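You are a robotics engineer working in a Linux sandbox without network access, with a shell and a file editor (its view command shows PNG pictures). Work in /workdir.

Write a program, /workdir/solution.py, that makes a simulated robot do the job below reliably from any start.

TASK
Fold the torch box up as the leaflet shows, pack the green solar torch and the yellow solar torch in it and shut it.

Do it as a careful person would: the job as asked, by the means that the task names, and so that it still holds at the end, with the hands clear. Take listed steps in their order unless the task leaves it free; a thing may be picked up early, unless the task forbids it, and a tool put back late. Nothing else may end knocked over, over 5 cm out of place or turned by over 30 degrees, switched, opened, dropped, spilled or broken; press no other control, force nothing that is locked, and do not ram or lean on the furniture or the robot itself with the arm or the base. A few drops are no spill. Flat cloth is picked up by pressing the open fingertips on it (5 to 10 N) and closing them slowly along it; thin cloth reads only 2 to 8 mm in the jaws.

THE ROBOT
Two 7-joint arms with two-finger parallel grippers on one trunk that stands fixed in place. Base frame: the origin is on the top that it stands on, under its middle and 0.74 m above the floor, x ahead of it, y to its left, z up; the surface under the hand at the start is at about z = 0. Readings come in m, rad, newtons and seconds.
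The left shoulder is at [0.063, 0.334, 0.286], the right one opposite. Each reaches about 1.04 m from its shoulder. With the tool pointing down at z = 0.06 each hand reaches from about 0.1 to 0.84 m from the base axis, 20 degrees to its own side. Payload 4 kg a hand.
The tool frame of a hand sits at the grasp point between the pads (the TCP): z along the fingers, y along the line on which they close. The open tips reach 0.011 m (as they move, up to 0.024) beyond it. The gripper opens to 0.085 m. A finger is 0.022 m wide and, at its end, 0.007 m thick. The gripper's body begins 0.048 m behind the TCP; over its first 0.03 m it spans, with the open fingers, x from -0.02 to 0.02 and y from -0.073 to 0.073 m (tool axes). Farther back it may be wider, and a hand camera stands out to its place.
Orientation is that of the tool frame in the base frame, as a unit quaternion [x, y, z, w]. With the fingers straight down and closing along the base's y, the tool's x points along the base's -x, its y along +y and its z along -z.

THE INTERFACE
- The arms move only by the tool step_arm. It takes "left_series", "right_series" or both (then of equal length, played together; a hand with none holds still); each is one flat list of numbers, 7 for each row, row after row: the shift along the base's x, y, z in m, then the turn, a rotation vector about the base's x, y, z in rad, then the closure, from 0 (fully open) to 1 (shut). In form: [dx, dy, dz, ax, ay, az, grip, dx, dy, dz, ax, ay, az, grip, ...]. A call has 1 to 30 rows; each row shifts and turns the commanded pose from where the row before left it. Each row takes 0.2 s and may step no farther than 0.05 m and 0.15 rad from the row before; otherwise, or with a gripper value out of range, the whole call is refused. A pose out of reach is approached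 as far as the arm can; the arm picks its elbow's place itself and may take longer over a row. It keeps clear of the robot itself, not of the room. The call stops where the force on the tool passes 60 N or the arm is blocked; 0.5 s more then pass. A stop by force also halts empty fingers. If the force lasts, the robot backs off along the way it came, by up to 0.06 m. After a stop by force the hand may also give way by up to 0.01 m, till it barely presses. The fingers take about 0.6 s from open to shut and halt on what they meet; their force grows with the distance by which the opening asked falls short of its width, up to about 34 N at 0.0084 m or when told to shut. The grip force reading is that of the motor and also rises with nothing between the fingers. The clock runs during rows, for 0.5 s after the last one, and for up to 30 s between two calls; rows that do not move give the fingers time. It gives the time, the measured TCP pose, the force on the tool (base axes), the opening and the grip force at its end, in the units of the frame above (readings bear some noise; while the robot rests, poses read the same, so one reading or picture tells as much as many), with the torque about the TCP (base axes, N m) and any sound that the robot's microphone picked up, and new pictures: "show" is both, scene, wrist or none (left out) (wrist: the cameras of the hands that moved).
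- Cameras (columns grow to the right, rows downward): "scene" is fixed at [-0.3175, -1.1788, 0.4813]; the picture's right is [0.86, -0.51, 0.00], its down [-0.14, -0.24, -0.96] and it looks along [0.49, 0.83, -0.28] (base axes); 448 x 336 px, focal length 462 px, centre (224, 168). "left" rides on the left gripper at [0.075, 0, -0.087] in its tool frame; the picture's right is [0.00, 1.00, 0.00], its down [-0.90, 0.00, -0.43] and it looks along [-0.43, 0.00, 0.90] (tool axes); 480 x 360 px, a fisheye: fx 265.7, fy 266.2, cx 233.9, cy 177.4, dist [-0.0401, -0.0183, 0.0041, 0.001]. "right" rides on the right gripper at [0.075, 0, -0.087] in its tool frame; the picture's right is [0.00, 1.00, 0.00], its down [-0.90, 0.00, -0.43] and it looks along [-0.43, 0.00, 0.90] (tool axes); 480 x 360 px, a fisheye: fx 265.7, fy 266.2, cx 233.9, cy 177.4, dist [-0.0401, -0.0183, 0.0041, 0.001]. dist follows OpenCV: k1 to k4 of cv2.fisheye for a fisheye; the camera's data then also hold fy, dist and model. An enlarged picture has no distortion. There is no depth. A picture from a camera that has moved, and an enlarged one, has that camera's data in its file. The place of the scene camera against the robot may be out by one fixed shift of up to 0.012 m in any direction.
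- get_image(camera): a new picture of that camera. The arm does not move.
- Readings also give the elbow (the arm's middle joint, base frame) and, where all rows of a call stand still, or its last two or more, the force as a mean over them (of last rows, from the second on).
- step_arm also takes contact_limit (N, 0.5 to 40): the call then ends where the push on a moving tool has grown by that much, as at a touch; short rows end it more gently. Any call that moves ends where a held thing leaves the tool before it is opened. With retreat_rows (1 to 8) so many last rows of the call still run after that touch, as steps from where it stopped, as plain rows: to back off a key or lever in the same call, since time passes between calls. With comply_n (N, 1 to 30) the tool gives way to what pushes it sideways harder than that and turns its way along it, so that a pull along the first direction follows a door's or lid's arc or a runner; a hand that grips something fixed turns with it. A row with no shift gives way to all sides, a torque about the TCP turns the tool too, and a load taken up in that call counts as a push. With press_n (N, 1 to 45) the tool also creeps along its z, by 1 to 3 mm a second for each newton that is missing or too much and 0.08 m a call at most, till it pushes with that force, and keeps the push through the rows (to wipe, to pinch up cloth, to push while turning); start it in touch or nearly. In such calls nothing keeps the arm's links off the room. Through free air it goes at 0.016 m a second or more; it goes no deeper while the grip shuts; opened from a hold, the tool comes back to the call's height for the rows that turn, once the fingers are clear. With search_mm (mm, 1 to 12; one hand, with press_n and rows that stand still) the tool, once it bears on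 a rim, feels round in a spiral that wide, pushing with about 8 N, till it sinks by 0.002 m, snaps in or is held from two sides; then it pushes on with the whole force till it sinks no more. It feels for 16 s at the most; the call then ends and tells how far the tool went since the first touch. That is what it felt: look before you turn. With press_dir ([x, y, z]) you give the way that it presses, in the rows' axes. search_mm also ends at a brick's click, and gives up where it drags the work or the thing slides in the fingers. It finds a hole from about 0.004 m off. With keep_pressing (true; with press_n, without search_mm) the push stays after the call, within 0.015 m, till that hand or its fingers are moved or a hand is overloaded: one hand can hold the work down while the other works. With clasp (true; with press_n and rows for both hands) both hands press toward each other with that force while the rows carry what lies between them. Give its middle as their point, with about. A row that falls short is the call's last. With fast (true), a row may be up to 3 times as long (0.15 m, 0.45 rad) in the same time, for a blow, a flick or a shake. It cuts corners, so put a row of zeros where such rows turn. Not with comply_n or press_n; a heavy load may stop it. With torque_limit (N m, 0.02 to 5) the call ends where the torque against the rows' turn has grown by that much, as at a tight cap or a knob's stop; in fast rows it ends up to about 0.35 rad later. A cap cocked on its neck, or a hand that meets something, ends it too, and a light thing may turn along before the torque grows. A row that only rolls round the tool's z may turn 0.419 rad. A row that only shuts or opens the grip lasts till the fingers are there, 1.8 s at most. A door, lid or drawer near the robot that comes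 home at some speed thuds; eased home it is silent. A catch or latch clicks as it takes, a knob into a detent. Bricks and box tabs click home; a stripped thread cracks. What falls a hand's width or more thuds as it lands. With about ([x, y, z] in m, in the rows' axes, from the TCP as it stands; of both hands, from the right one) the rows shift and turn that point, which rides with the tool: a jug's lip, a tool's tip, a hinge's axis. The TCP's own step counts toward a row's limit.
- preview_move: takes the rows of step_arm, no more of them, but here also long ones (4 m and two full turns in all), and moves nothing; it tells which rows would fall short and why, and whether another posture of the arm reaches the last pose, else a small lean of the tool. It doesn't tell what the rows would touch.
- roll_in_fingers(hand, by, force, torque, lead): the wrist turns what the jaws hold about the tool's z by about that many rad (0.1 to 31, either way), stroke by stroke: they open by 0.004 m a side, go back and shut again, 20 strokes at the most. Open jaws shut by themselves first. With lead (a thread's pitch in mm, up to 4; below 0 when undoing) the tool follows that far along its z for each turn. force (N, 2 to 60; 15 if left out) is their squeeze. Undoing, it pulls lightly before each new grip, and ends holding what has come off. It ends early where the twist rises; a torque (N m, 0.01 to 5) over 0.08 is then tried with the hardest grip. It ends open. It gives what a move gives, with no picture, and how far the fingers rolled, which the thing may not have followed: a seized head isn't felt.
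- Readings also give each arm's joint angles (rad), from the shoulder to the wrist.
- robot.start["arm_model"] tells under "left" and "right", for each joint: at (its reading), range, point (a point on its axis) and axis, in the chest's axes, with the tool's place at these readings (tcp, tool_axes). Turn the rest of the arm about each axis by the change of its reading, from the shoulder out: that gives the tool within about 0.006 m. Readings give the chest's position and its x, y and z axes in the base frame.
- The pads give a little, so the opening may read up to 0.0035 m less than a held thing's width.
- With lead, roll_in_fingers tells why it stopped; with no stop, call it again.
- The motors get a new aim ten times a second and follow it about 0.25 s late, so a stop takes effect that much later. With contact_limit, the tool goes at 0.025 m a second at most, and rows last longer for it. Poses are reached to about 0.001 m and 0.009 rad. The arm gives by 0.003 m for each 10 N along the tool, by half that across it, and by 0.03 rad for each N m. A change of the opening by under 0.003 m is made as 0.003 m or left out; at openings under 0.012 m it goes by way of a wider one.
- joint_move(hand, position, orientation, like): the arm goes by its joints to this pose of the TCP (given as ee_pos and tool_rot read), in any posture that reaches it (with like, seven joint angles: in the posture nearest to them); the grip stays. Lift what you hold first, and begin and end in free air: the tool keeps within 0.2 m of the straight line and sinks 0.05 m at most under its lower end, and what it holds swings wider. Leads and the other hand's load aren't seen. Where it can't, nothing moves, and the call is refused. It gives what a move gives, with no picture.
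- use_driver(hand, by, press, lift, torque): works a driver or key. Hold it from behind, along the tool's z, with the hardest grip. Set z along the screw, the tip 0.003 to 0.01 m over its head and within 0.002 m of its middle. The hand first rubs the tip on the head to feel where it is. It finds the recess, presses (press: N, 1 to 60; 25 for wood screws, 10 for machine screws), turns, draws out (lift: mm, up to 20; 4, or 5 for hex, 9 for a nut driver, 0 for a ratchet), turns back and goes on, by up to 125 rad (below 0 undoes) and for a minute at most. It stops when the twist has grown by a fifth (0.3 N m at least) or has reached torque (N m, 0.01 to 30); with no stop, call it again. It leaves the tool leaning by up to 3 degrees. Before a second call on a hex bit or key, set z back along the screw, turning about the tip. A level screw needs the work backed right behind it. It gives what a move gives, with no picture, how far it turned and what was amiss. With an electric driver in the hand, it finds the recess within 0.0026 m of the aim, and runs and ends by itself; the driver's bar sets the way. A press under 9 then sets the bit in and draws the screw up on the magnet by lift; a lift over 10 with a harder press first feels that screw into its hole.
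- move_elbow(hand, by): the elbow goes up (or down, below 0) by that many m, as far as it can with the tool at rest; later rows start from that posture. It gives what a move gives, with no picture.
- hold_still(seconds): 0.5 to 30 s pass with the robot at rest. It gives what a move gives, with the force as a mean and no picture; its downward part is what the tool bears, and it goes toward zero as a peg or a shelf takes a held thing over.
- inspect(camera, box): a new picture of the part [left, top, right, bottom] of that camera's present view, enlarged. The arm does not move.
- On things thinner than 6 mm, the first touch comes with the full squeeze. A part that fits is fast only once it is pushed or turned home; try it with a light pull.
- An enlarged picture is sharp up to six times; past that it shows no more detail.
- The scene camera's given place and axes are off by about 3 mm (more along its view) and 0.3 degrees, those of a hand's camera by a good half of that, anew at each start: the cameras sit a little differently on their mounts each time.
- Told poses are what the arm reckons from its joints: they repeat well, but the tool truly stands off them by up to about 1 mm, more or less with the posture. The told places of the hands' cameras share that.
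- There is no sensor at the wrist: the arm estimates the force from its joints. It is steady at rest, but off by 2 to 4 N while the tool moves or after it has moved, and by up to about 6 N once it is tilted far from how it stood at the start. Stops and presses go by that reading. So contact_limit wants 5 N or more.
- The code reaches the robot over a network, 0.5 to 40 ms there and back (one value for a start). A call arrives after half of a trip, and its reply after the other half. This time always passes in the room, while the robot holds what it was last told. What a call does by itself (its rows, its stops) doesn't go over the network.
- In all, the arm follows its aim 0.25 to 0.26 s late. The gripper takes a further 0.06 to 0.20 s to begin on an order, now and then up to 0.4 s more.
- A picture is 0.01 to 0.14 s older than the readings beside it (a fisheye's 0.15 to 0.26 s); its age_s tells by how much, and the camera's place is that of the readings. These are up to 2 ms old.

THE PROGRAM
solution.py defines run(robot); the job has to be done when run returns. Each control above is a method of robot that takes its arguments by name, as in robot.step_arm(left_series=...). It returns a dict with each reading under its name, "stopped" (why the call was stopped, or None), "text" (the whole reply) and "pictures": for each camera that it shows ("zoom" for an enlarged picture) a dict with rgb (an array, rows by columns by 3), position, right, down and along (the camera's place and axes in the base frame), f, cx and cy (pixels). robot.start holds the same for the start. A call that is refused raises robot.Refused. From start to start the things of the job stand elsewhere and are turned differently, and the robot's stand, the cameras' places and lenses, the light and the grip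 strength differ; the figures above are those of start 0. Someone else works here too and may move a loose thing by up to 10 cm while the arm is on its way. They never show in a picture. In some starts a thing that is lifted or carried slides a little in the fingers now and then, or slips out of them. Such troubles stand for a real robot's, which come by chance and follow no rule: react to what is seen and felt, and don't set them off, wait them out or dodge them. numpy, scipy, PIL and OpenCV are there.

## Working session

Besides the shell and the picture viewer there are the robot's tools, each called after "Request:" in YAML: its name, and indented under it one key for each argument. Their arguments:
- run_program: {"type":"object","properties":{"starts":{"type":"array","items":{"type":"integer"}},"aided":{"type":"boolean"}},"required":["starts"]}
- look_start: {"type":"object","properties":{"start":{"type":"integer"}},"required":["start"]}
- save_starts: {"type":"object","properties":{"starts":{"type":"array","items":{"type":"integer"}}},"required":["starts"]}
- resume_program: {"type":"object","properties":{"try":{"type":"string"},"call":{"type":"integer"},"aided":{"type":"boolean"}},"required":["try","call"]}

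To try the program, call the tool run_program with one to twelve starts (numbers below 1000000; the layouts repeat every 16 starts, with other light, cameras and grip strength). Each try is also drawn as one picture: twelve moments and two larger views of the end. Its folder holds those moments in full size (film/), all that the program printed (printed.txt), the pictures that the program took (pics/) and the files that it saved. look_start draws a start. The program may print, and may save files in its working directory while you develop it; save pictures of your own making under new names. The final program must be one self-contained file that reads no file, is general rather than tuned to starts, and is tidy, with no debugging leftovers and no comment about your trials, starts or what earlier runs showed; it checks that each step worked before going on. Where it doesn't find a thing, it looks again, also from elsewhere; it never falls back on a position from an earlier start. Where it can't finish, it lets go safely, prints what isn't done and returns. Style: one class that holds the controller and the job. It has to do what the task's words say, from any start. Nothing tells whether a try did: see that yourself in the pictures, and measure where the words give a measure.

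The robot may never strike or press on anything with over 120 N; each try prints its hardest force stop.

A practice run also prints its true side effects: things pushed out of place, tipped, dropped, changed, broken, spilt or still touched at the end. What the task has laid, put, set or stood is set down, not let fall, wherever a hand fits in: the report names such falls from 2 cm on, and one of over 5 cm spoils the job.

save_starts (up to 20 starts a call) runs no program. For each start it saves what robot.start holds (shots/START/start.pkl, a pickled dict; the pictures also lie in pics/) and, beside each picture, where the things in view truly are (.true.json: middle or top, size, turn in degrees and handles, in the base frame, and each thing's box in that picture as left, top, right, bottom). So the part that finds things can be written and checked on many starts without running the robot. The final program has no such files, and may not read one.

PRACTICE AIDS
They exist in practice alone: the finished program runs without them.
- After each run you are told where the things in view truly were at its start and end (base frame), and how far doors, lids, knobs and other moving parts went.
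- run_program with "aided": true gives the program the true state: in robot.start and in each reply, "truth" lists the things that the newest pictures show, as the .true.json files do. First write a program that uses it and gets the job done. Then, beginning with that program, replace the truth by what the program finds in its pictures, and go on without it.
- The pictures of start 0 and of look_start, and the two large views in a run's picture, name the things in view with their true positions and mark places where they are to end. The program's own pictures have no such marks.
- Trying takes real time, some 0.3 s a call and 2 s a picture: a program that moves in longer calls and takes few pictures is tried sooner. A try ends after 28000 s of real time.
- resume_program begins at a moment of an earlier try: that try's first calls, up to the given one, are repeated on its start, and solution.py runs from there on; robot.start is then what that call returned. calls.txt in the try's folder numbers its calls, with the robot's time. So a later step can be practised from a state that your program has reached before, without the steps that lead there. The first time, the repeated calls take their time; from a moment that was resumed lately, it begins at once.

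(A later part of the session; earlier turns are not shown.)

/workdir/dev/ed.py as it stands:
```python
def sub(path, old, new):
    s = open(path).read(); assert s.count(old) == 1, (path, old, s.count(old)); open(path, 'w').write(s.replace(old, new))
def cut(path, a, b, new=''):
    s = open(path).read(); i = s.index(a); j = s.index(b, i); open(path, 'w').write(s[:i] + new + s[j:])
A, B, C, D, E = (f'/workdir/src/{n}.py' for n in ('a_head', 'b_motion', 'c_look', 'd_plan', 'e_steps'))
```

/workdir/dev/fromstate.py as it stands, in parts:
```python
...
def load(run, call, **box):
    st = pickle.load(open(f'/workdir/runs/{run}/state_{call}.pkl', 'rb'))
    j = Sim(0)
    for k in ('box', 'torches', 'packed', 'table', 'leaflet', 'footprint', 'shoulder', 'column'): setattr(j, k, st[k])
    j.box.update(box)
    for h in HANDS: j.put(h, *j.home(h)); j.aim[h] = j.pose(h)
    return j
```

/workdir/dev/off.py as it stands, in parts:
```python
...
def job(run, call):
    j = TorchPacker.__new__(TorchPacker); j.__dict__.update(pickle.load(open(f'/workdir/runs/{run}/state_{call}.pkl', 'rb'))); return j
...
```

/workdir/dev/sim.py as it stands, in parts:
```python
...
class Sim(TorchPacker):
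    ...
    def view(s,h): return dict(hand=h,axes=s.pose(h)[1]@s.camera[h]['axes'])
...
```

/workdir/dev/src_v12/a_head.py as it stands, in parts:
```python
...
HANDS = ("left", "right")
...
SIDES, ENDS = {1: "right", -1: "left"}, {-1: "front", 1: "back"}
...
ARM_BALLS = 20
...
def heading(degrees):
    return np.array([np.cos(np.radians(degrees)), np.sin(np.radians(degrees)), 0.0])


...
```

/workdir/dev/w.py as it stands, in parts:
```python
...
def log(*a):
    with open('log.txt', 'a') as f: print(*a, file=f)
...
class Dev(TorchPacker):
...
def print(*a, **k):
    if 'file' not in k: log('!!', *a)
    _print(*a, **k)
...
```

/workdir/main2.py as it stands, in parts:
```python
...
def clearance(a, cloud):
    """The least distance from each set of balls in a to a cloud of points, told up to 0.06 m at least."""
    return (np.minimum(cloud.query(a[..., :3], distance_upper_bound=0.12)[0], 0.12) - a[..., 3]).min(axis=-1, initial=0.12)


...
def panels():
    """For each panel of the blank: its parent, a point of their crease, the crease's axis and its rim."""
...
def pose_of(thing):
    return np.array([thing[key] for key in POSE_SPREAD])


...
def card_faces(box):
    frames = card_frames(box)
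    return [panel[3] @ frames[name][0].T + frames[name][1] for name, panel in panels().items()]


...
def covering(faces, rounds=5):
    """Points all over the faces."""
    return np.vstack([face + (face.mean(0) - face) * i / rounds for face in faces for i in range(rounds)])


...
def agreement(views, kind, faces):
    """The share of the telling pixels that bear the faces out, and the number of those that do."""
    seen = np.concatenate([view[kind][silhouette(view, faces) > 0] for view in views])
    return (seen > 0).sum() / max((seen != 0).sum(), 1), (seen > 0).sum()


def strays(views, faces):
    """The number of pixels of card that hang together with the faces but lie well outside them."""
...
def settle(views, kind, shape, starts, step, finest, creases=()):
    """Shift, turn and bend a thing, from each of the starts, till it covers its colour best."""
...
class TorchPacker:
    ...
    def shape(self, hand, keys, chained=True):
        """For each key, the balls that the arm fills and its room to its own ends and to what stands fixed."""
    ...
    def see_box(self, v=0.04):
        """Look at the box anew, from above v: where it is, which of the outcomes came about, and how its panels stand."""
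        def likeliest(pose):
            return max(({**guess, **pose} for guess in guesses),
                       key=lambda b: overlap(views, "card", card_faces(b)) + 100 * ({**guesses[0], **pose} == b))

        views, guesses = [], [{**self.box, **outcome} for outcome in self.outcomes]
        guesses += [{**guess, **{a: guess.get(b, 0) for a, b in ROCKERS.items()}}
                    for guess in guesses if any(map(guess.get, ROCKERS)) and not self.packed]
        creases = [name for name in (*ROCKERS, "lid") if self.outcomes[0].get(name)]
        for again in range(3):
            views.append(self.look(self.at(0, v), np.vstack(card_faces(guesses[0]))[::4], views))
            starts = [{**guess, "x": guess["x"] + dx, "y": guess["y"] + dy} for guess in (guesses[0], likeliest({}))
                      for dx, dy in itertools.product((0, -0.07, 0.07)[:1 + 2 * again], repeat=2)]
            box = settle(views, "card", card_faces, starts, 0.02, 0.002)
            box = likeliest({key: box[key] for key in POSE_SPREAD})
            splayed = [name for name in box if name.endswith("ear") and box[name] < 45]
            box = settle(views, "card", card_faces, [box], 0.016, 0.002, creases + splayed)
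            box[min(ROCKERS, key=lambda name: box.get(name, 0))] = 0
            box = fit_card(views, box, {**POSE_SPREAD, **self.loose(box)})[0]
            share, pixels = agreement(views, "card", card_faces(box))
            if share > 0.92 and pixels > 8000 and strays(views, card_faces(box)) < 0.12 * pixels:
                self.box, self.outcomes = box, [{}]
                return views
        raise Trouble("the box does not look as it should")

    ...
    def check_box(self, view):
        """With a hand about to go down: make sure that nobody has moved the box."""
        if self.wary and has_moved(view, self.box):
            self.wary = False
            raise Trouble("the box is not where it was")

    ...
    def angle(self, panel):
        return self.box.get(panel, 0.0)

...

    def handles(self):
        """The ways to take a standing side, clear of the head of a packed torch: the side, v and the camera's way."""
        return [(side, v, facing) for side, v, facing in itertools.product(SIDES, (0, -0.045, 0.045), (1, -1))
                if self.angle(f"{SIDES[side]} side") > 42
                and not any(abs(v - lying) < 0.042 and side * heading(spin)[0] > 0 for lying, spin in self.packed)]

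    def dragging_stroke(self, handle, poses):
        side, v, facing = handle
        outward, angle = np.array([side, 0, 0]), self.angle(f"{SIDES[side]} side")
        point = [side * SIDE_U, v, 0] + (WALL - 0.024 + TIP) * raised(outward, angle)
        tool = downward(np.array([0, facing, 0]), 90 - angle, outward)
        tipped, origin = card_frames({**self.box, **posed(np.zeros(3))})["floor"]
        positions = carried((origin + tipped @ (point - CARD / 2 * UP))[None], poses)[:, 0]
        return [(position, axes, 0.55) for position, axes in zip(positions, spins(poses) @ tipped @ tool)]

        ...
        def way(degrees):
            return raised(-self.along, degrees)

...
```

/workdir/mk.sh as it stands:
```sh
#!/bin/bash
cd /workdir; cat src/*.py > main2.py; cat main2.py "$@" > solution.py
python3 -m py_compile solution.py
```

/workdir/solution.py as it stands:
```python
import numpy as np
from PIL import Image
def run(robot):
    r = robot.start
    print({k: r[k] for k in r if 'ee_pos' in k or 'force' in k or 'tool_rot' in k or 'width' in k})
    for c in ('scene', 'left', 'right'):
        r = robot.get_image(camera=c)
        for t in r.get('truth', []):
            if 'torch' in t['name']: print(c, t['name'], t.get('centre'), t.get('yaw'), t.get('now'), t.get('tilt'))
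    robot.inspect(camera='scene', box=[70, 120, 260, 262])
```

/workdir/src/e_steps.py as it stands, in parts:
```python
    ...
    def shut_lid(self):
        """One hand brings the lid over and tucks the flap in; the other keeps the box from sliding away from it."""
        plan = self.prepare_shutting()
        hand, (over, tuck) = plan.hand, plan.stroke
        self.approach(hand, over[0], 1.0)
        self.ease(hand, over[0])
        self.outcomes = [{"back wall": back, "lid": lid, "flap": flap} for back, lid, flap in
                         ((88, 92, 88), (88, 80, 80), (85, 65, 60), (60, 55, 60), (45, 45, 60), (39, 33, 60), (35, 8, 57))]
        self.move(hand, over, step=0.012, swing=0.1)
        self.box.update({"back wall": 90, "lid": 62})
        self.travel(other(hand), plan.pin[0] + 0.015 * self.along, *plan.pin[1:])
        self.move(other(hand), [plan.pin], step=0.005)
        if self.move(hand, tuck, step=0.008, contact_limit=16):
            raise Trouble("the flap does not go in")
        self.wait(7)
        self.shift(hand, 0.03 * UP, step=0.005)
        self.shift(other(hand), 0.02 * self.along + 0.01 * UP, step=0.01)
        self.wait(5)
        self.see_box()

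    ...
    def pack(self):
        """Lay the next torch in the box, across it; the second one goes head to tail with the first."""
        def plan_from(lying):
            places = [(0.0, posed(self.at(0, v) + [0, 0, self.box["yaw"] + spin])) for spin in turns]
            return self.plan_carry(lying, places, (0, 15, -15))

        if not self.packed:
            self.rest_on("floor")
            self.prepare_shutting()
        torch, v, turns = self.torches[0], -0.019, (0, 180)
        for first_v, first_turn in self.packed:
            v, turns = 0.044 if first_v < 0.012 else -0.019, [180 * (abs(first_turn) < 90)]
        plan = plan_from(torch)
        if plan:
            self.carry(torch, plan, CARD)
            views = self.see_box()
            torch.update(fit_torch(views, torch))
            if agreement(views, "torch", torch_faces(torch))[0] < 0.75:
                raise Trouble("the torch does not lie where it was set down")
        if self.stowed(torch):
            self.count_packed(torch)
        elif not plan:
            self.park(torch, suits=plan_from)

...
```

View /workdir/a.png

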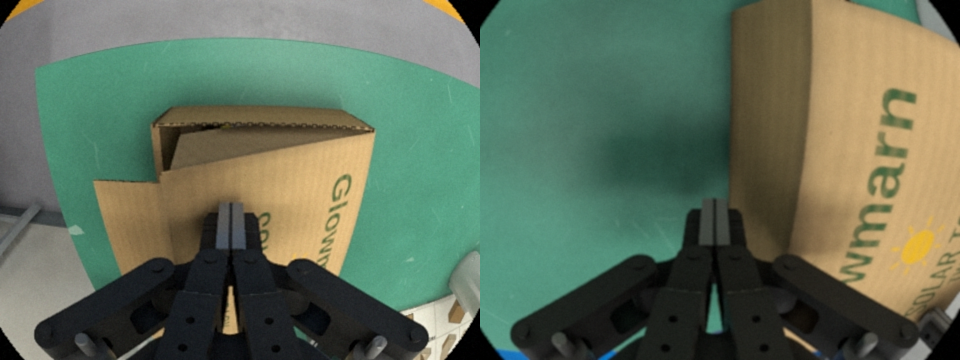

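```bash
cd /workdir; export OMP_NUM_THREADS=1 OPENBLAS_NUM_THREADS=1; PYTHONPATH=dev python3 - <<'E'
from ed import *
sub(E, '''        self.box.update({"back wall": 90, "lid": 62})
''', '''        self.box.update({"back wall": 90, "lid": 62})
        self.check_box(self.view(hand))
''')
E
./mk.sh; cat dev/fromstate.py; cat dev/sim.py | head -70
```

```text
"""dry run from a saved state: load(RUN, CALL)"""
exec(open('/workdir/dev/sim.py').read().split("if __name__")[0])
def load(run, call, **box):
    st = pickle.load(open(f'/workdir/runs/{run}/state_{call}.pkl', 'rb'))
    j = Sim(0)
    for k in ('box', 'torches', 'packed', 'table', 'leaflet', 'footprint', 'shoulder', 'column'): setattr(j, k, st[k])
    j.box.update(box)
    for h in HANDS: j.put(h, *j.home(h)); j.aim[h] = j.pose(h)
    return j
"""kinematic dry run of the whole job: python3 dev/sim.py 0 1 2 ..."""
import pickle, sys, time
sys.path.insert(0,'/workdir')
import main2 as M
from main2 import *
np.set_printoptions(precision=3, suppress=True, linewidth=200)
M.settle=lambda views,kind,shape,starts,*a: dict(starts[0])
M.fit_torch=lambda v,t,*a:dict(t); M.slide_in_fingers=lambda *a:np.zeros(3); M.has_moved=lambda *a:False; M.agreement=lambda *a:(1,1e5); M.overlap=M.strays=lambda *a:0; M.fit_card=lambda v,b,*a:(b,None)
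W=pickle.load(open('/workdir/dev/worlds.pkl','rb'))
class Sim(TorchPacker):
    verbose=0
    def __init__(s,n,change=None):
        class R: start=pickle.load(open(f'/workdir/shots/{n}/start.pkl','rb'))
        super().__init__(R); s.reading=dict(s.reading); w=pickle.loads(pickle.dumps(W[n])); s.log=[]; s.t=0; s.low=1; s.n=n
        for h in HANDS:
            p=R.start['pictures'][h]; pos,ax=s.pose(h)
            s.camera[h]=dict(position=(p['position']-pos)@ax,axes=ax.T@np.column_stack([p['right'],p['down'],p['along']]),centre=np.array([p['cx'],p['cy']]),focal=np.array([p['f'],p['fy']]),dist=list(p['dist']))
            s.put(h,*s.home(h)); s.aim[h]=s.pose(h); s.grip[h]=1.0
        s.box,s.torches=w['box'],w['torches']
        tab={0:(0.293,-0.15),3:(0.293,-0.05),14:(0.293,-0.05),7:(-0.04,-0.2),4:(0.013,0.145),1:(0.012,-0.2),5:(0.013,-0.15),2:(0.013,-0.2),6:(0.013,-0.15),8:(-0.136,0.096)}.get(n,(0.06,-0.2))
        s.table=dict(x=tab[0],y=tab[1],yaw=0)
        s.set_leaflet((n!=8 and w['leaflet']) or (dict(x=-0.248,y=0.229,yaw=90) if n==8 else dict(x=s.table['x']-0.1,y=s.table['y']-0.06,yaw=90)))
        if change: change(s)
    def set_leaflet(s,l):
        f=leaflet_faces(l); s.leaflet=cKDTree(covering(f,12)); s.footprint=specks(f[0][::2]*[1,1,0])
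    def put(s,h,p,a,g):
        s.reading.update({h+'_ee_pos':p,h+'_tool_rot':Rotation.from_matrix(a).as_quat(),h+'_grip_width':max((1-g)*OPENING,0.04*isinstance(s.holding[h],tuple)),h+'_elbow':s.posture(h,p,a)[0],h+'_ft_force':[0,0,15],h+'_joint angles':[0]*7})
    def call(s,name,**a):
        if name=='step_arm':
            for h in HANDS:
                for r in np.reshape(a.get(h+'_series',[]),(-1,7)):
                    assert np.linalg.norm(r[:3])<=0.05 and np.linalg.norm(r[3:6])<=0.15
                    p,ax=s.pose(h); k=(p+r[:3],Rotation.from_rotvec(r[3:6]).as_matrix()@ax,r[6]); s.put(h,*k); s.t+=0.2
                    f,sl=s.shape(h,[k]); s.low=min(s.low,sl[0],gap(f[0],s.standing(other(h))))
            s.t+=0.5
        return dict(stopped=None,text='')
    def view(s,h): return dict(hand=h,axes=s.pose(h)[1]@s.camera[h]['axes'])
    def see_torches(s): pass
    def pin(s,plan,*a): h=other(plan.hand); s.approach(h,plan.pin,1.0); s.ease(h,plan.pin[:2])
    def pry_up(s,h,approach,lift,release,bite):
        s.travel(h,approach[0][0]+0.01*UP,*approach[0][1:]); s.move(h,approach+lift+release); return np.zeros(3)
    def push(s,k,h,p): super().push(k,h,p); s.log.append('PUSH'+h[0]+'(%.3f,%.3f,%.0f)'%(s.box['x'],s.box['y'],wrap(s.box['yaw'])))
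    def drag(s,k,h,*a): super().drag(k,h,*a); s.log.append('DRAG'+h[0]+'(%.3f,%.3f,%.0f)'%(s.box['x'],s.box['y'],wrap(s.box['yaw'])))
    def carry(s,t,plan,fl): super().carry(t,plan,fl); s.log.append('%s%s(%.2f,%.2f)%d/%d:%.0f'%('PACK' if fl else 'PARK',plan.hand[0],t['x'],t['y'],*plan.stroke[0][1:],plan.room*1000))
    def prepare(s,*a,**k):
        p=super().prepare(*a,**k); s.log.append('%s%.0f'%(p.hand[0].upper(),p.room*1000)); return p
    def go(s):
        t=time.time()
        try:
            for st in list(s.steps())[1:]:
                t0=time.time(); s.low=1
                st[2]()
                if not st[1]() and ('side' in st[0] or 'pack' in st[0]): st[2]()
                if s.verbose: print(st[0],s.log,'%.0fs'%(time.time()-t0),flush=True); s.log=[]
                if s.low<0.003: s.log.append('LOW%.0f'%(s.low*1000))
                if time.time()-t0>15: s.log.append('[%.0fs]'%(time.time()-t0))
        except Trouble as e: s.log.append('TROUBLE %s: %s'%(st[0],e))
        print(s.n,' '.join(s.log),'| sim %.0f s cpu %.0f s'%(s.t,time.time()-t),flush=True)
if __name__=='__main__':
    Sim.verbose='v' in sys.argv
    for n in sys.argv[1:]:
        if n!='v': Sim(int(n)).go()
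```

```bash
cd /workdir; export OMP_NUM_THREADS=1 OPENBLAS_NUM_THREADS=1; cat > /tmp/t.py <<'E'
exec(open('/workdir/dev/fromstate.py').read())
for pose in ((0.238,0.188,-165),(0.244,0.149,180),(0.244,0.17,170),(0.25,0.2,-160)):
  for bw,lid in ((88,62),(55,33),(39,33),(27,0)):
    j=load('132_start411',587,**dict(zip(('x','y','yaw'),pose)),**{'back wall':bw,'lid':lid}); t=time.time()
    lidpts=cKDTree(covering([f for n,f in zip(panels(),card_faces(j.box)) if n in('lid','flap') or 'wing' in n]))
    cl=[(h,round(1000*clearance(j.shape('left',j.dragging_stroke(h,pose_of(j.box)[None]))[0][0,ARM_BALLS:],lidpts))) for h in j.handles()]
    try: j.shut_lid()
    except Trouble as e: j.log.append(str(e))
    print(pose,bw,lid,j.log,'%.0fs'%(time.time()-t), cl if pose[2]==180 else '',flush=True)
E
python3 /tmp/t.py
```

```text
(0.238, 0.188, -165) 88 62 ['DRAGl(0.245,0.145,-180)', 'L30'] 5s 
(0.238, 0.188, -165) 55 33 ['DRAGl(0.245,0.145,-180)', 'L30'] 6s 
(0.238, 0.188, -165) 39 33 ['DRAGl(0.245,0.145,-180)', 'L30'] 11s 
(0.238, 0.188, -165) 27 0 ['DRAGl(0.245,0.145,-180)', 'L21'] 9s 
(0.244, 0.149, 180) 88 62 ['L30'] 1s [((1, 0.045, 1), -8), ((1, 0.045, -1), -8), ((-1, 0, 1), -17), ((-1, 0, -1), -17), ((-1, -0.045, 1), -28), ((-1, -0.045, -1), -28)]
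(0.244, 0.149, 180) 55 33 ['L30'] 2s [((1, 0.045, 1), -25), ((1, 0.045, -1), -20), ((-1, 0, 1), -26), ((-1, 0, -1), 24), ((-1, -0.045, 1), 2), ((-1, -0.045, -1), 69)]
(0.244, 0.149, 180) 39 33 ['L30'] 5s [((1, 0.045, 1), -22), ((1, 0.045, -1), 20), ((-1, 0, 1), 2), ((-1, 0, -1), 63), ((-1, -0.045, 1), 45), ((-1, -0.045, -1), 79)]
(0.244, 0.149, 180) 27 0 ['L24'] 2s [((1, 0.045, 1), 44), ((1, 0.045, -1), 79), ((-1, 0, 1), 79), ((-1, 0, -1), 79), ((-1, -0.045, 1), 79), ((-1, -0.045, -1), 79)]
(0.244, 0.17, 170) 88 62 ['L30'] 1s 
(0.244, 0.17, 170) 55 33 ['L30'] 3s 
(0.244, 0.17, 170) 39 33 ['L30'] 3s 
(0.244, 0.17, 170) 27 0 ['L30'] 2s 
(0.25, 0.2, -160) 88 62 ['DRAGl(0.245,0.145,-180)', 'L30'] 5s 
(0.25, 0.2, -160) 55 33 ['DRAGl(0.245,0.145,-180)', 'L30'] 8s 
(0.25, 0.2, -160) 39 33 ['DRAGl(0.245,0.145,-180)', 'L30'] 13s 
(0.25, 0.2, -160) 27 0 ['DRAGl(0.245,0.145,-180)', 'L21'] 9s 
```

```bash
cd /workdir; export OMP_NUM_THREADS=1 OPENBLAS_NUM_THREADS=1; grep -n "def covering" -A8 src/a_head.py; grep -n "def clearance" -A8 src/a_head.py; PYTHONPATH=dev python3 - <<'E'
from ed import *
cut(D, '    def handles(self):', '    def dragging_stroke', '''    def handles(self):
        """The ways to take a standing side, clear of the lid and of a packed torch's head: the side, v and the camera's way."""
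        def clear(handle):
            filled = self.shape(HANDS[0], self.dragging_stroke(handle, pose_of(self.box)[None]))[0]
            return clearance(filled[0, ARM_BALLS:], lid) > 0

        faces = dict(zip(panels(), card_faces(self.box)))
        lid = cKDTree(covering([faces[name] for name in ("lid", "flap", "left wing", "right wing")]))
        return [(side, v, facing) for side, v, facing in itertools.product(SIDES, (0, -0.045, 0.045), (1, -1))
                if self.angle(f"{SIDES[side]} side") > 42 and clear((side, v, facing))
                and not any(abs(v - lying) < 0.042 and side * heading(spin)[0] > 0 for lying, spin in self.packed)]

''')
sub(D, "            elif not plan:\n                slides = self.pushes_toward", "            elif not plan and not self.packed:\n                slides = self.pushes_toward")
E
./mk.sh; sed -i 's/,(0.25,0.2,-160)//' /tmp/t.py; python3 /tmp/t.py
cat > /tmp/e.py <<'E'
_shut = Dev.shut_lid
def shut_lid(self):
    if self.attempt: return _shut(self)
    for h in HANDS: self.aim[h] = self.pose(h); self.grip[h] = 1.0
    self.outcomes = [{"back wall": back, "lid": lid, "flap": flap} for back, lid, flap in
                         ((88, 92, 88), (88, 80, 80), (85, 65, 60), (60, 55, 60), (45, 45, 60), (39, 33, 60), (35, 8, 57))]
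    self.box.update({"back wall": 90, "lid": 62})
    self.check_box(self.view('left'))
    log('NOT NOTICED')
Dev.shut_lid = shut_lid
E
./res.sh 132_start411 587 /tmp/e.py
```

```text
243:def covering(faces, rounds=5):
244-    """Points all over the faces."""
245-    return np.vstack([face + (face.mean(0) - face) * i / rounds for face in faces for i in range(rounds)])
246-
247-
248-def torch_points(torch):
249-    return np.vstack([rim(face)[::2] for face in torch_faces(torch)[::2]])
250-
251-
127:def clearance(a, cloud):
128-    """The least distance from each set of balls in a to a cloud of points, told up to 0.06 m at least."""
129-    return (np.minimum(cloud.query(a[..., :3], distance_upper_bound=0.12)[0], 0.12) - a[..., 3]).min(axis=-1, initial=0.12)
130-
131-
132-def specks(points):
133-    """Points as balls of no size."""
134-    return np.column_stack([points, np.zeros(len(points))])
135-
(0.238, 0.188, -165) 88 62 ['there is no place where the hands can do this'] 1s 
(0.238, 0.188, -165) 55 33 ['DRAGl(0.245,0.145,-180)', 'L30'] 6s 
(0.238, 0.188, -165) 39 33 ['DRAGl(0.245,0.145,-180)', 'L30'] 11s 
(0.238, 0.188, -165) 27 0 ['DRAGl(0.245,0.145,-180)', 'L21'] 9s 
(0.244, 0.149, 180) 88 62 ['L30'] 1s []
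(0.244, 0.149, 180) 55 33 ['L30'] 2s [((-1, 0, -1), 24), ((-1, -0.045, 1), 2), ((-1, -0.045, -1), 69)]
(0.244, 0.149, 180) 39 33 ['L30'] 5s [((1, 0.045, -1), 20), ((-1, 0, 1), 2), ((-1, 0, -1), 63), ((-1, -0.045, 1), 45), ((-1, -0.045, -1), 79)]
(0.244, 0.149, 180) 27 0 ['L24'] 2s [((1, 0.045, 1), 44), ((1, 0.045, -1), 79), ((-1, 0, 1), 79), ((-1, 0, -1), 79), ((-1, -0.045, 1), 79), ((-1, -0.045, -1), 79)]
(0.244, 0.17, 170) 88 62 ['L30'] 1s 
(0.244, 0.17, 170) 55 33 ['L30'] 2s 
(0.244, 0.17, 170) 39 33 ['L30'] 3s 
(0.244, 0.17, 170) 27 0 ['L30'] 2s 
```

Request:
resume_program:
  try: "runs/131_start411"
  call: 613
  aided: true

```text
start 411: the program ran to its end; ended at 1655 s after 164 calls; force stops 0; side effects: none; picture: runs/136_start411/film.png
truly, at the start (base frame, m): torch box middle [0.215, -0.152, 0.001], turned 159.0 degrees; green solar torch middle [0.229, -0.552, 0.024], turned 100.0 degrees; torch box inside top [0.215, -0.153, 0.002], turned 159.0 degrees; yellow solar torch middle [0.178, 0.194, 0.024], turned 112.0 degrees; torch box left front ear middle [0.382, -0.1, 0.001], turned to -0.0 degrees (shut 90.0, open 0.0); solar lid middle [0.167, -0.95, 0.005], turned 90.0 degrees; mirror cone middle [0.037, -0.95, 0.009], turned 90.0 degrees; torch box left side middle [0.343, -0.202, 0.001], turned to 0.0 degrees (shut 90.0, open 0.0); torch box inner wall middle [0.283, 0.021, 0.001], turned to -0.0 degrees (shut 90.0, open 0.0); torch box wall top middle [0.27, -0.012, 0.001], turned to -0.0 degrees (shut 90.0, open 0.0); torch box front wall middle [0.257, -0.044, 0.001], turned to -0.0 degrees (shut 90.0, open 0.0); lantern globe middle [0.037, -1.07, 0.03], turned 90.0 degrees; torch box left back ear middle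 [0.303, -0.303, 0.001], turned to 0.0 degrees (shut 90.0, open 0.0)
truly, at the end (base frame, m): solar lid middle [0.167, -0.95, 0.005], turned 90.0 degrees; torch box wall top middle [0.243, 0.228, 0.067], turned to 86.7 degrees (shut 90.0, open 0.0); torch box front wall middle [0.243, 0.231, 0.034], turned to 89.6 degrees (shut 90.0, open 0.0); torch box inner wall middle [0.243, 0.226, 0.035], turned to 92.7 degrees (shut 90.0, open 0.0)
truly, parts that move: torch box left front ear turns from 90 (shut) to 0 (open) degrees: -0 at the start, -0 to -0 on the way, -0 at the end; torch box left side turns from 90 (shut) to 0 (open) degrees: 0 at the start, 0 to 90.4 on the way, 90.4 at the end; torch box inner wall turns from 90 (shut) to 0 (open) degrees: -0 at the start, -0 to 92.7 on the way, 92.7 at the end; torch box wall top turns from 90 (shut) to 0 (open) degrees: -0 at the start, -0 to 86.7 on the way, 86.7 at the end; torch box front wall turns from 90 (shut) to 0 (open) degrees: -0 at the start, -0 to 89.6 on the way, 89.6 at the end; torch box left back ear turns from 90 (shut) to 0 (open) degrees: 0 at the start, 0 to 90.1 on the way, 89.6 at the end; torch box left lid wing turns from 90 (shut) to 0 (open) degrees: 92.6 at the start, 92.5 to 92.6 on the way, 92.5 at the end; torch box lid turns from 90 (shut) to 0 (open) degrees: 42.2 at the start, 15.6 to 91.8 on the way, 91.8 at the end
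While trying to shut the lid: the box is not where it was.
While trying to shut the lid: the box does not look as it should.
While trying to shut the lid: the box does not look as it should.
While trying to shut the lid: the box does not look as it should.
While trying to shut the lid: the box does not look as it should.
The box is folded, packed and shut.
```

```bash
cd /workdir; cat runs/136_start411/log.txt
```

```text
!! While trying to shut the lid: the box is not where it was.
!! While trying to shut the lid: the box does not look as it should.
!! While trying to shut the lid: the box does not look as it should.
!! While trying to shut the lid: the box does not look as it should.
!! While trying to shut the lid: the box does not look as it should.
  #690 see2 (0.238,0.189,-165.4) err(0.5,0.8,-0.4) tilt 0 fw=91/90 wt=90/87 iw=90/93 bw=29/28 lid=11/16 flap=60/57 rs=91/90 rw=92/92 rbe=87/90 ls=92/90 lw=94/93 lbe=87/90 ag 0.982 st 0.000 F5
  #710 see1 (0.244,0.148,-179.7) err(-0.1,2.0,-0.7) tilt 0 bw=27/28 lid=13/16 lw=91/93 ag 0.976 st 0.000 F5
  #747 see1 (0.245,0.148,-179.6) err(1.2,0.4,-0.6) tilt 0 bw=89/88 lid=90/92 flap=88/88 ag 0.998 st 0.000 F4
587-747 shut the lid: l18 tries 6 t=1643
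!! The box is folded, packed and shut.
```

```bash
cd /workdir; cat dev/off.py; ls runs/136_start411/pics | grep png | tr '\n' ' '; sed -n 363,402p src/a_head.py
```

```text
import pickle, sys, time, json, os
sys.path.insert(0,'/workdir')
from main2 import *
np.set_printoptions(precision=3, suppress=True, linewidth=200)
def job(run, call):
    j = TorchPacker.__new__(TorchPacker); j.__dict__.update(pickle.load(open(f'/workdir/runs/{run}/state_{call}.pkl', 'rb'))); return j
def load(j, run, name):
    p = json.load(open(f'/workdir/runs/{run}/pics/{name}.json')); rgb = cv2.imread(f'/workdir/runs/{run}/pics/{name}.png')[..., ::-1]; hand = name.split('_')[1]
    view = remounted({"hand": hand, "position": np.array(p["position"]), "dist": list(p["dist"]), "axes": np.column_stack([p["right"], p["down"], p["along"]]), "centre": np.array([p["cx"], p["cy"]]), "focal": np.array([p["f"], p["fy"]])}, j.mount[hand])
    cam = j.camera[hand]; axes = view['axes'] @ cam['axes'].T; pos = view['position'] - axes @ cam['position']
    own = j.shape(hand, [(pos, axes, 1.0)])[0][0]
    screen = np.vstack([np.vstack([j.fixtures(), own[:ARM_BALLS]]) + [0, 0, 0, 0.008], own[ARM_BALLS + 3:]])
    h, w = rgb.shape[:2]; pixels = np.stack(np.meshgrid(np.arange(0.5, w, 2), np.arange(0.5, h, 2)), axis=-1)
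    covered = hidden(view["position"], rays(view, pixels), screen)
    return {**view, **colour_maps(rgb, np.median(j.casts[hand], axis=0), covered.repeat(2, 0).repeat(2, 1)[:h, :w]), 'rgb': rgb}
def draw(view, faces, col=(255, 0, 0)):
    im = np.ascontiguousarray(view['rgb']).copy()
    for f in faces: cv2.polylines(im, [np.round(16 * project(view, f)).astype(np.int32)], True, col, 1, cv2.LINE_AA, 4)
    return im[..., ::-1]
675_left.png 689_left.png 694_left.png 697_left.png 707_left.png 711_left.png 714_left.png 729_left.png 734_left.png 738_left.png 753_left.png 757_left.png 760_left.png 774_left.png 779_left.png 790_right.png 799_right.png 811_left.png 817_left.png 837_left.png def settle(views, kind, shape, starts, step, finest, creases=()):
    """Shift, turn and bend a thing, from each of the starts, till it covers its colour best."""
    best = None
    for thing in starts:
        score, size = overlap(views, kind, shape(thing)), step
        while size >= finest:
            before = score
            for key, by in itertools.product((0, 90, "yaw", *creases), (size, -size)):
                trial = {**thing, **({key: thing[key] + 400 * by} if key in thing else
                                     posed(pose_of(thing) + by * heading(thing["yaw"] + key)))}
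                trial_score = overlap(views, kind, shape(trial))
                if trial_score > score + 60 * (key in creases):
                    thing, score = trial, trial_score
            size /= 1 if score > before else 2
        if best is None or score > best[0]:
            best = score, thing
    return {**best[1], "yaw": wrap(best[1]["yaw"])}


def either_way(torch):
    """A torch as it is thought to lie, and with head and tail swapped."""
    return [torch, {**torch, "yaw": torch["yaw"] + 180, "tilt": -torch.get("tilt", 0.0)}]


def fit_torch(views, *starts):
    """Settle a torch by its colour and then, more finely, by its solar cell if that is in sight."""
    torch = settle(views, "torch", torch_faces, starts, 0.008, 0.001)
    finer = settle(views, "cell", cell_faces, [torch], 0.008, 0.0005)
    share, pixels = agreement(views, "cell", cell_faces(finer))
    return finer if share > 0.85 and pixels > 400 and np.linalg.norm(place(finer) - place(torch)) < 0.016 else torch


def slide_in_fingers(view, goal):
    """By how much a torch that is held over its goal has slid along itself; nothing if its solar cell does not tell."""
    cell = cell_faces(goal)[0] + LIFT * UP
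    slid = max(np.outer(np.arange(-0.04, 0.04, 0.001), heading(goal["yaw"])), key=lambda by: overlap([view], "cell", [cell + by]))
    share, pixels = agreement([view], "cell", [cell + slid])
    return slid * (share > 0.9 and pixels > 1500)
```

```bash
cd /workdir; export OMP_NUM_THREADS=1 OPENBLAS_NUM_THREADS=1; cat > /tmp/t.py <<'E'
exec(open('/workdir/dev/off.py').read())
for extra in ((), ((28,15,57),)):
 for names in ([689,694,697],[707,711,714],[729,734,738],[753,757,760]):
  j=job('132_start411',587); j.box.update({"back wall": 90, "lid": 62})
  j.outcomes=[{"back wall": back, "lid": lid, "flap": flap} for back, lid, flap in ((88, 92, 88), (88, 80, 80), (85, 65, 60), (60, 55, 60), (45, 45, 60), (39, 33, 60), (35, 8, 57))+extra]
  V=[load(j,'136_start411','%d_left'%n) for n in names]; it=iter(V); j.look=lambda *a: next(it)
  import main2
  def fc(views,box,*a,_f=fit_card):
      r=_f(views,box,*a); b=r[0]; print('   ',len(views),pose_of(b),[round(b.get(k,0)) for k in ('back wall','lid','flap')],'%.3f %d %d'%(*agreement(views,'card',card_faces(b)),strays(views,card_faces(b)))); return r
  main2.fit_card=fc; t=time.time()
  try: j.see_box(); print('ok',end=' ')
  except Trouble as e: print(e,end=' ')
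  print('%.1fs'%(time.time()-t))
E
./mk.sh; python3 /tmp/t.py
```

```text
    1 [   0.255    0.127 -164.824] [38, 33, 61] 0.944 31424 5039
    2 [   0.254    0.129 -165.032] [39, 31, 61] 0.927 52501 9715
    3 [   0.251    0.141 -164.881] [36, 26, 70] 0.940 85910 13026
the box does not look as it should 6.7s
    1 [   0.255    0.128 -164.9  ] [38, 32, 61] 0.943 31341 4971
    2 [   0.238    0.189 -165.359] [29, 11, 61] 0.982 63004 0
ok 3.4s
    1 [   0.264    0.134 -164.615] [36, 33, 63] 0.954 30821 5175
    2 [   0.253    0.134 -165.063] [38, 29, 64] 0.929 52898 9405
    3 [   0.253    0.134 -165.075] [38, 28, 65] 0.933 85412 14284
the box does not look as it should 7.2s
    1 [   0.262    0.133 -164.269] [36, 33, 62] 0.954 30816 4971
    2 [   0.253    0.133 -165.087] [38, 30, 64] 0.929 52334 9465
    3 [   0.253    0.136 -165.005] [37, 28, 66] 0.936 85218 14062
the box does not look as it should 6.8s
    1 [   0.255    0.127 -164.824] [38, 33, 61] 0.944 31424 5039
    2 [   0.254    0.129 -165.032] [39, 31, 61] 0.927 52501 9715
    3 [   0.251    0.141 -164.881] [36, 26, 70] 0.940 85910 13026
the box does not look as it should 6.6s
    1 [   0.255    0.128 -164.9  ] [38, 32, 61] 0.943 31341 4971
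    2 [   0.239    0.189 -165.394] [24, 19, 57] 0.987 63007 0
ok 3.4s
    1 [   0.264    0.134 -164.615] [36, 33, 63] 0.954 30821 5175
    2 [   0.253    0.134 -165.063] [38, 29, 64] 0.929 52898 9405
    3 [   0.253    0.134 -165.075] [38, 28, 65] 0.933 85412 14284
the box does not look as it should 7.1s
    1 [   0.262    0.133 -164.269] [36, 33, 62] 0.954 30816 4971
    2 [   0.253    0.133 -165.087] [38, 30, 64] 0.929 52334 9465
    3 [   0.253    0.136 -165.005] [37, 28, 66] 0.936 85218 14062
the box does not look as it should 7.2s
```

```bash
cd /workdir; export OMP_NUM_THREADS=1 OPENBLAS_NUM_THREADS=1; PYTHONPATH=dev python3 - <<'E'
from ed import *
sub(C, '''box = settle(views, "card", card_faces, starts, 0.02, 0.002)
            box = likeliest''', '''box = settle(views, "card", card_faces, starts + (guesses if again else []), 0.02, 0.002)
            box = likeliest''')
E
./mk.sh; python3 /tmp/t.py
```

```text
    1 [   0.255    0.127 -164.824] [38, 33, 61] 0.944 31424 5039
    2 [   0.238    0.189 -165.381] [25, 17, 58] 0.985 63238 0
ok 4.7s
    1 [   0.255    0.128 -164.9  ] [38, 32, 61] 0.943 31341 4971
    2 [   0.239    0.189 -165.392] [25, 17, 58] 0.986 63001 0
ok 4.3s
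    1 [   0.264    0.134 -164.615] [36, 33, 63] 0.954 30821 5175
    2 [   0.239    0.189 -165.374] [26, 17, 58] 0.984 63357 0
ok 4.2s
    1 [   0.262    0.133 -164.269] [36, 33, 62] 0.954 30816 4971
    2 [   0.238    0.189 -165.36 ] [26, 17, 58] 0.984 62860 0
ok 4.5s
    1 [   0.255    0.127 -164.824] [38, 33, 61] 0.944 31424 5039
    2 [   0.238    0.189 -165.371] [25, 18, 57] 0.986 63233 0
ok 4.3s
    1 [   0.255    0.128 -164.9  ] [38, 32, 61] 0.943 31341 4971
    2 [   0.239    0.189 -165.399] [24, 18, 57] 0.987 63002 0
ok 4.4s
    1 [   0.264    0.134 -164.615] [36, 33, 63] 0.954 30821 5175
    2 [   0.239    0.189 -165.372] [25, 17, 57] 0.984 63364 0
ok 4.2s
    1 [   0.262    0.133 -164.269] [36, 33, 62] 0.954 30816 4971
    2 [   0.238    0.189 -165.363] [25, 17, 58] 0.984 62862 0
ok 4.5s
```

```bash
cd /workdir; export OMP_NUM_THREADS=1 OPENBLAS_NUM_THREADS=1; (timeout 560 python3 dev/sim.py 0 1 2 3 4 5 6 8 > /tmp/s1.txt 2>&1 &  timeout 560 python3 dev/sim.py 7 9 10 11 12 13 14 15 > /tmp/s2.txt 2>&1; wait); cat /tmp/s1.txt /tmp/s2.txt
```

```text
0 R29 PARKl(0.54,0.26)15/0:30 DRAGl(0.240,0.060,0) R22 L30 DRAGr(0.255,0.030,0) R30 R19 L30 DRAGr(0.255,0.060,0) R20 L22 L30 L30 DRAGl(0.245,-0.145,0) R25 L30 R21 PACKl(0.24,-0.16)0/0:30 PACKr(0.24,-0.10)15/0:18 R21 | sim 783 s cpu 40 s
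1 PARKr(0.28,-0.66)0/0:30 R30 DRAGl(0.270,-0.060,-180) L27 R30 L13 L30 R24 L23 R30 R30 R30 DRAGr(0.245,0.145,-180) L28 L30 L21 PACKr(0.24,0.16)0/0:30 PACKr(0.24,0.10)0/0:30 L21 | sim 749 s cpu 32 s
2 PARKr(0.16,-0.64)-15/0:30 R30 PARKr(0.18,-0.74)0/0:30 DRAGl(0.270,-0.060,-180) L27 R30 L13 L30 R24 L23 R30 R30 R30 DRAGr(0.245,0.145,-180) L28 L30 L21 PACKr(0.24,0.16)0/0:30 PACKr(0.24,0.10)0/0:30 L21 | sim 777 s cpu 46 s
3 PARKr(0.32,-0.46)30/0:30 R30 [16s] PARKl(0.50,0.42)30/0:30 DRAGl(0.255,0.060,0) R24 L30 DRAGl(0.255,0.030,0) R30 R29 L30 DRAGl(0.270,0.060,0) R23 L30 L30 L30 DRAGl(0.245,-0.145,0) R28 L30 R21 PACKl(0.24,-0.16)0/0:30 PACKr(0.24,-0.10)0/0:30 R21 | sim 795 s cpu 56 s
4 L14 PARKl(0.22,0.66)0/0:30 DRAGr(0.270,-0.060,-180) L27 R30 L13 L30 R24 L23 R30 R30 R30 DRAGr(0.245,0.145,-180) L28 L30 L21 PACKl(0.24,0.16)15/0:30 PACKl(0.24,0.10)-15/0:30 L21 | sim 716 s cpu 32 s
5 PARKr(0.16,-0.64)15/0:30 R30 L19 DRAGl(0.270,-0.060,-180) R30 L13 L30 R24 PARKr(0.24,-0.54)0/0:30 L23 R30 R30 R30 DRAGr(0.245,0.145,-180) L28 L30 L21 PACKr(0.24,0.16)0/0:30 PACKr(0.24,0.10)0/0:30 L21 | sim 753 s cpu 39 s
6 PARKr(0.14,-0.66)0/-12:14 R30 DRAGl(0.270,-0.060,-180) L27 R30 L13 L30 R24 L23 R30 R30 R30 DRAGr(0.245,0.145,-180) L28 L30 L21 PACKr(0.24,0.16)0/0:30 PACKr(0.24,0.10)0/0:30 L21 | sim 746 s cpu 29 s
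8 PARKl(0.16,0.58)-30/12:7 PUSHl(0.068,0.135,173) R19 [29s] DRAGl(0.165,-0.060,72) L29 DRAGl(0.165,0.000,108) L25 [22s] DRAGl(0.165,0.000,72) R25 [19s] R25 R30 R15 DRAGl(0.170,-0.145,24) R30 DRAGl(0.155,-0.145,-12) L30 R18 L29 L30 DRAGl(0.125,-0.145,-48) L27 PACKl(0.11,-0.16)0/0:30 [16s] PARKl(0.08,0.62)30/0:30 PACKl(0.16,-0.12)0/0:30 [26s] L27 | sim 959 s cpu 136 s
7 L26 DRAGl(0.255,-0.060,-180) L21 R30 DRAGl(0.270,-0.030,-180) L30 L30 R30 L19 R29 R30 R30 DRAGl(0.245,0.145,-180) L28 L30 L21 PACKr(0.24,0.16)0/0:30 PACKr(0.24,0.10)0/0:30 L21 | sim 754 s cpu 27 s
9 PARKr(0.26,-0.64)0/0:30 R30 L26 R30 DRAGl(0.285,-0.060,-180) L21 L30 R30 L23 R30 R30 R30 DRAGr(0.245,0.145,-180) L28 L30 L21 PACKr(0.24,0.16)0/0:30 PACKr(0.24,0.10)0/0:30 L21 | sim 746 s cpu 30 s
10 PARKr(0.16,-0.66)0/0:27 R30 L19 PARKr(0.32,-0.64)0/0:30 DRAGl(0.270,-0.060,-180) R30 L13 L30 R24 L23 R30 R30 R30 DRAGr(0.245,0.145,-180) L28 L30 L21 PACKr(0.24,0.16)0/0:30 PACKr(0.24,0.10)0/0:30 L21 | sim 775 s cpu 43 s
11 R30 L21 DRAGl(0.270,-0.060,-180) R30 L13 L30 R24 L23 R30 R30 R30 PARKr(0.26,-0.66)0/0:30 DRAGr(0.245,0.145,-180) L28 L30 L21 PACKr(0.24,0.16)0/0:30 PACKr(0.24,0.10)0/0:30 L21 | sim 744 s cpu 35 s
12 L30 L20 R29 DRAGl(0.285,-0.060,-180) L21 L30 R30 PARKr(0.24,-0.70)0/0:30 L23 R30 R30 R30 DRAGr(0.245,0.145,-180) L28 L30 L21 PACKr(0.24,0.16)0/0:30 PACKr(0.24,0.10)0/0:30 L21 | sim 739 s cpu 31 s
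13 PARKr(0.20,-0.68)-15/0:30 R30 L29 PARKr(0.36,-0.68)0/0:30 DRAGl(0.270,-0.060,-180) R30 L13 L30 R24 L23 R30 R30 R30 DRAGr(0.245,0.145,-180) L28 L30 L21 PACKr(0.24,0.16)0/0:30 PACKr(0.24,0.10)0/0:30 L21 | sim 770 s cpu 40 s
14 PARKr(0.32,-0.44)15/0:30 L28 PARKl(0.50,0.42)30/0:30 DRAGl(0.225,0.060,0) R23 L30 DRAGl(0.210,0.030,0) R21 R29 DRAGl(0.240,0.030,0) L23 DRAGl(0.255,0.090,0) R23 L25 L30 L30 DRAGl(0.230,-0.145,0) R27 L25 R25 PACKl(0.23,-0.16)0/0:30 PACKr(0.23,-0.10)0/0:30 R25 | sim 809 s cpu 56 s
15 R30 PARKr(0.28,-0.60)0/0:30 DRAGl(0.270,-0.060,-180) L27 R30 L13 L30 R24 L23 R30 R30 R30 DRAGr(0.245,0.145,-180) L28 L30 L21 PACKr(0.24,0.16)15/0:12 PACKr(0.24,0.10)0/0:30 L21 | sim 737 s cpu 29 s
```

```bash
cd /workdir; ./mk.sh; cp solution.py dev/final_v13.py; rm -rf dev/src_v13; cp -r src dev/src_v13; diff dev/final_v12.py solution.py; awk 'length>140' solution.py | wc -l
```

```text
835c835
<             box = settle(views, "card", card_faces, starts, 0.02, 0.002)
---
>             box = settle(views, "card", card_faces, starts + (guesses if again else []), 0.02, 0.002)
1037c1037,1043
<         """The ways to take a standing side, clear of the head of a packed torch: the side, v and the camera's way."""
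---
>         """The ways to take a standing side, clear of the lid and of a packed torch's head: the side, v and the camera's way."""
>         def clear(handle):
>             filled = self.shape(HANDS[0], self.dragging_stroke(handle, pose_of(self.box)[None]))[0]
>             return clearance(filled[0, ARM_BALLS:], lid) > 0
> 
>         faces = dict(zip(panels(), card_faces(self.box)))
>         lid = cKDTree(covering([faces[name] for name in ("lid", "flap", "left wing", "right wing")]))
1039c1045
<                 if self.angle(f"{SIDES[side]} side") > 42
---
>                 if self.angle(f"{SIDES[side]} side") > 42 and clear((side, v, facing))
1159c1165
<             elif not plan:
---
>             elif not plan and not self.packed:
1492c1498
<                 keys = shifted(keys[:1], 0.02 * self.along) + keys + [key((90, 36), 0.04, 8)]
---
>                 keys = shifted(keys[:1], 0.02 * self.along) + keys + [key((90, 36), 0.04, 8), key((90, 42), 0.075, 0)]
1497,1499c1503,1504
<                 keys += [key(angles, reach, lean) for angles, reach, lean in
<                          (((54, 14), 0.135, 30), ((62, 14), 0.13, 30), ((66, 15), 0.1, 30), ((70, 16), 0.07, 30),
<                           ((80, 18), 0.07, 27), ((90, 20), 0.07, 18), ((90, 32), 0.07, 8))]
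---
>                 keys += [key(angles, 0.13, lean) for angles, lean in
>                          (((54, 14), 30), ((62, 14), 30), ((72, 14), 30), ((82, 14), 27), ((90, 16), 18), ((90, 28), 8), ((90, 40), 0))]
1509c1514
<                 for lid, reach in ((42, 0.075), (52, 0.09), (60, 0.11))] + [fork((90, 62), 0.13, PAD_THICK, 0)]
---
>                 for lid, reach in ((52, 0.115), (60, 0.12))] + [fork((90, 62), 0.13, PAD_THICK, 0)]
1535a1541
>         self.check_box(self.view(hand))
0
```

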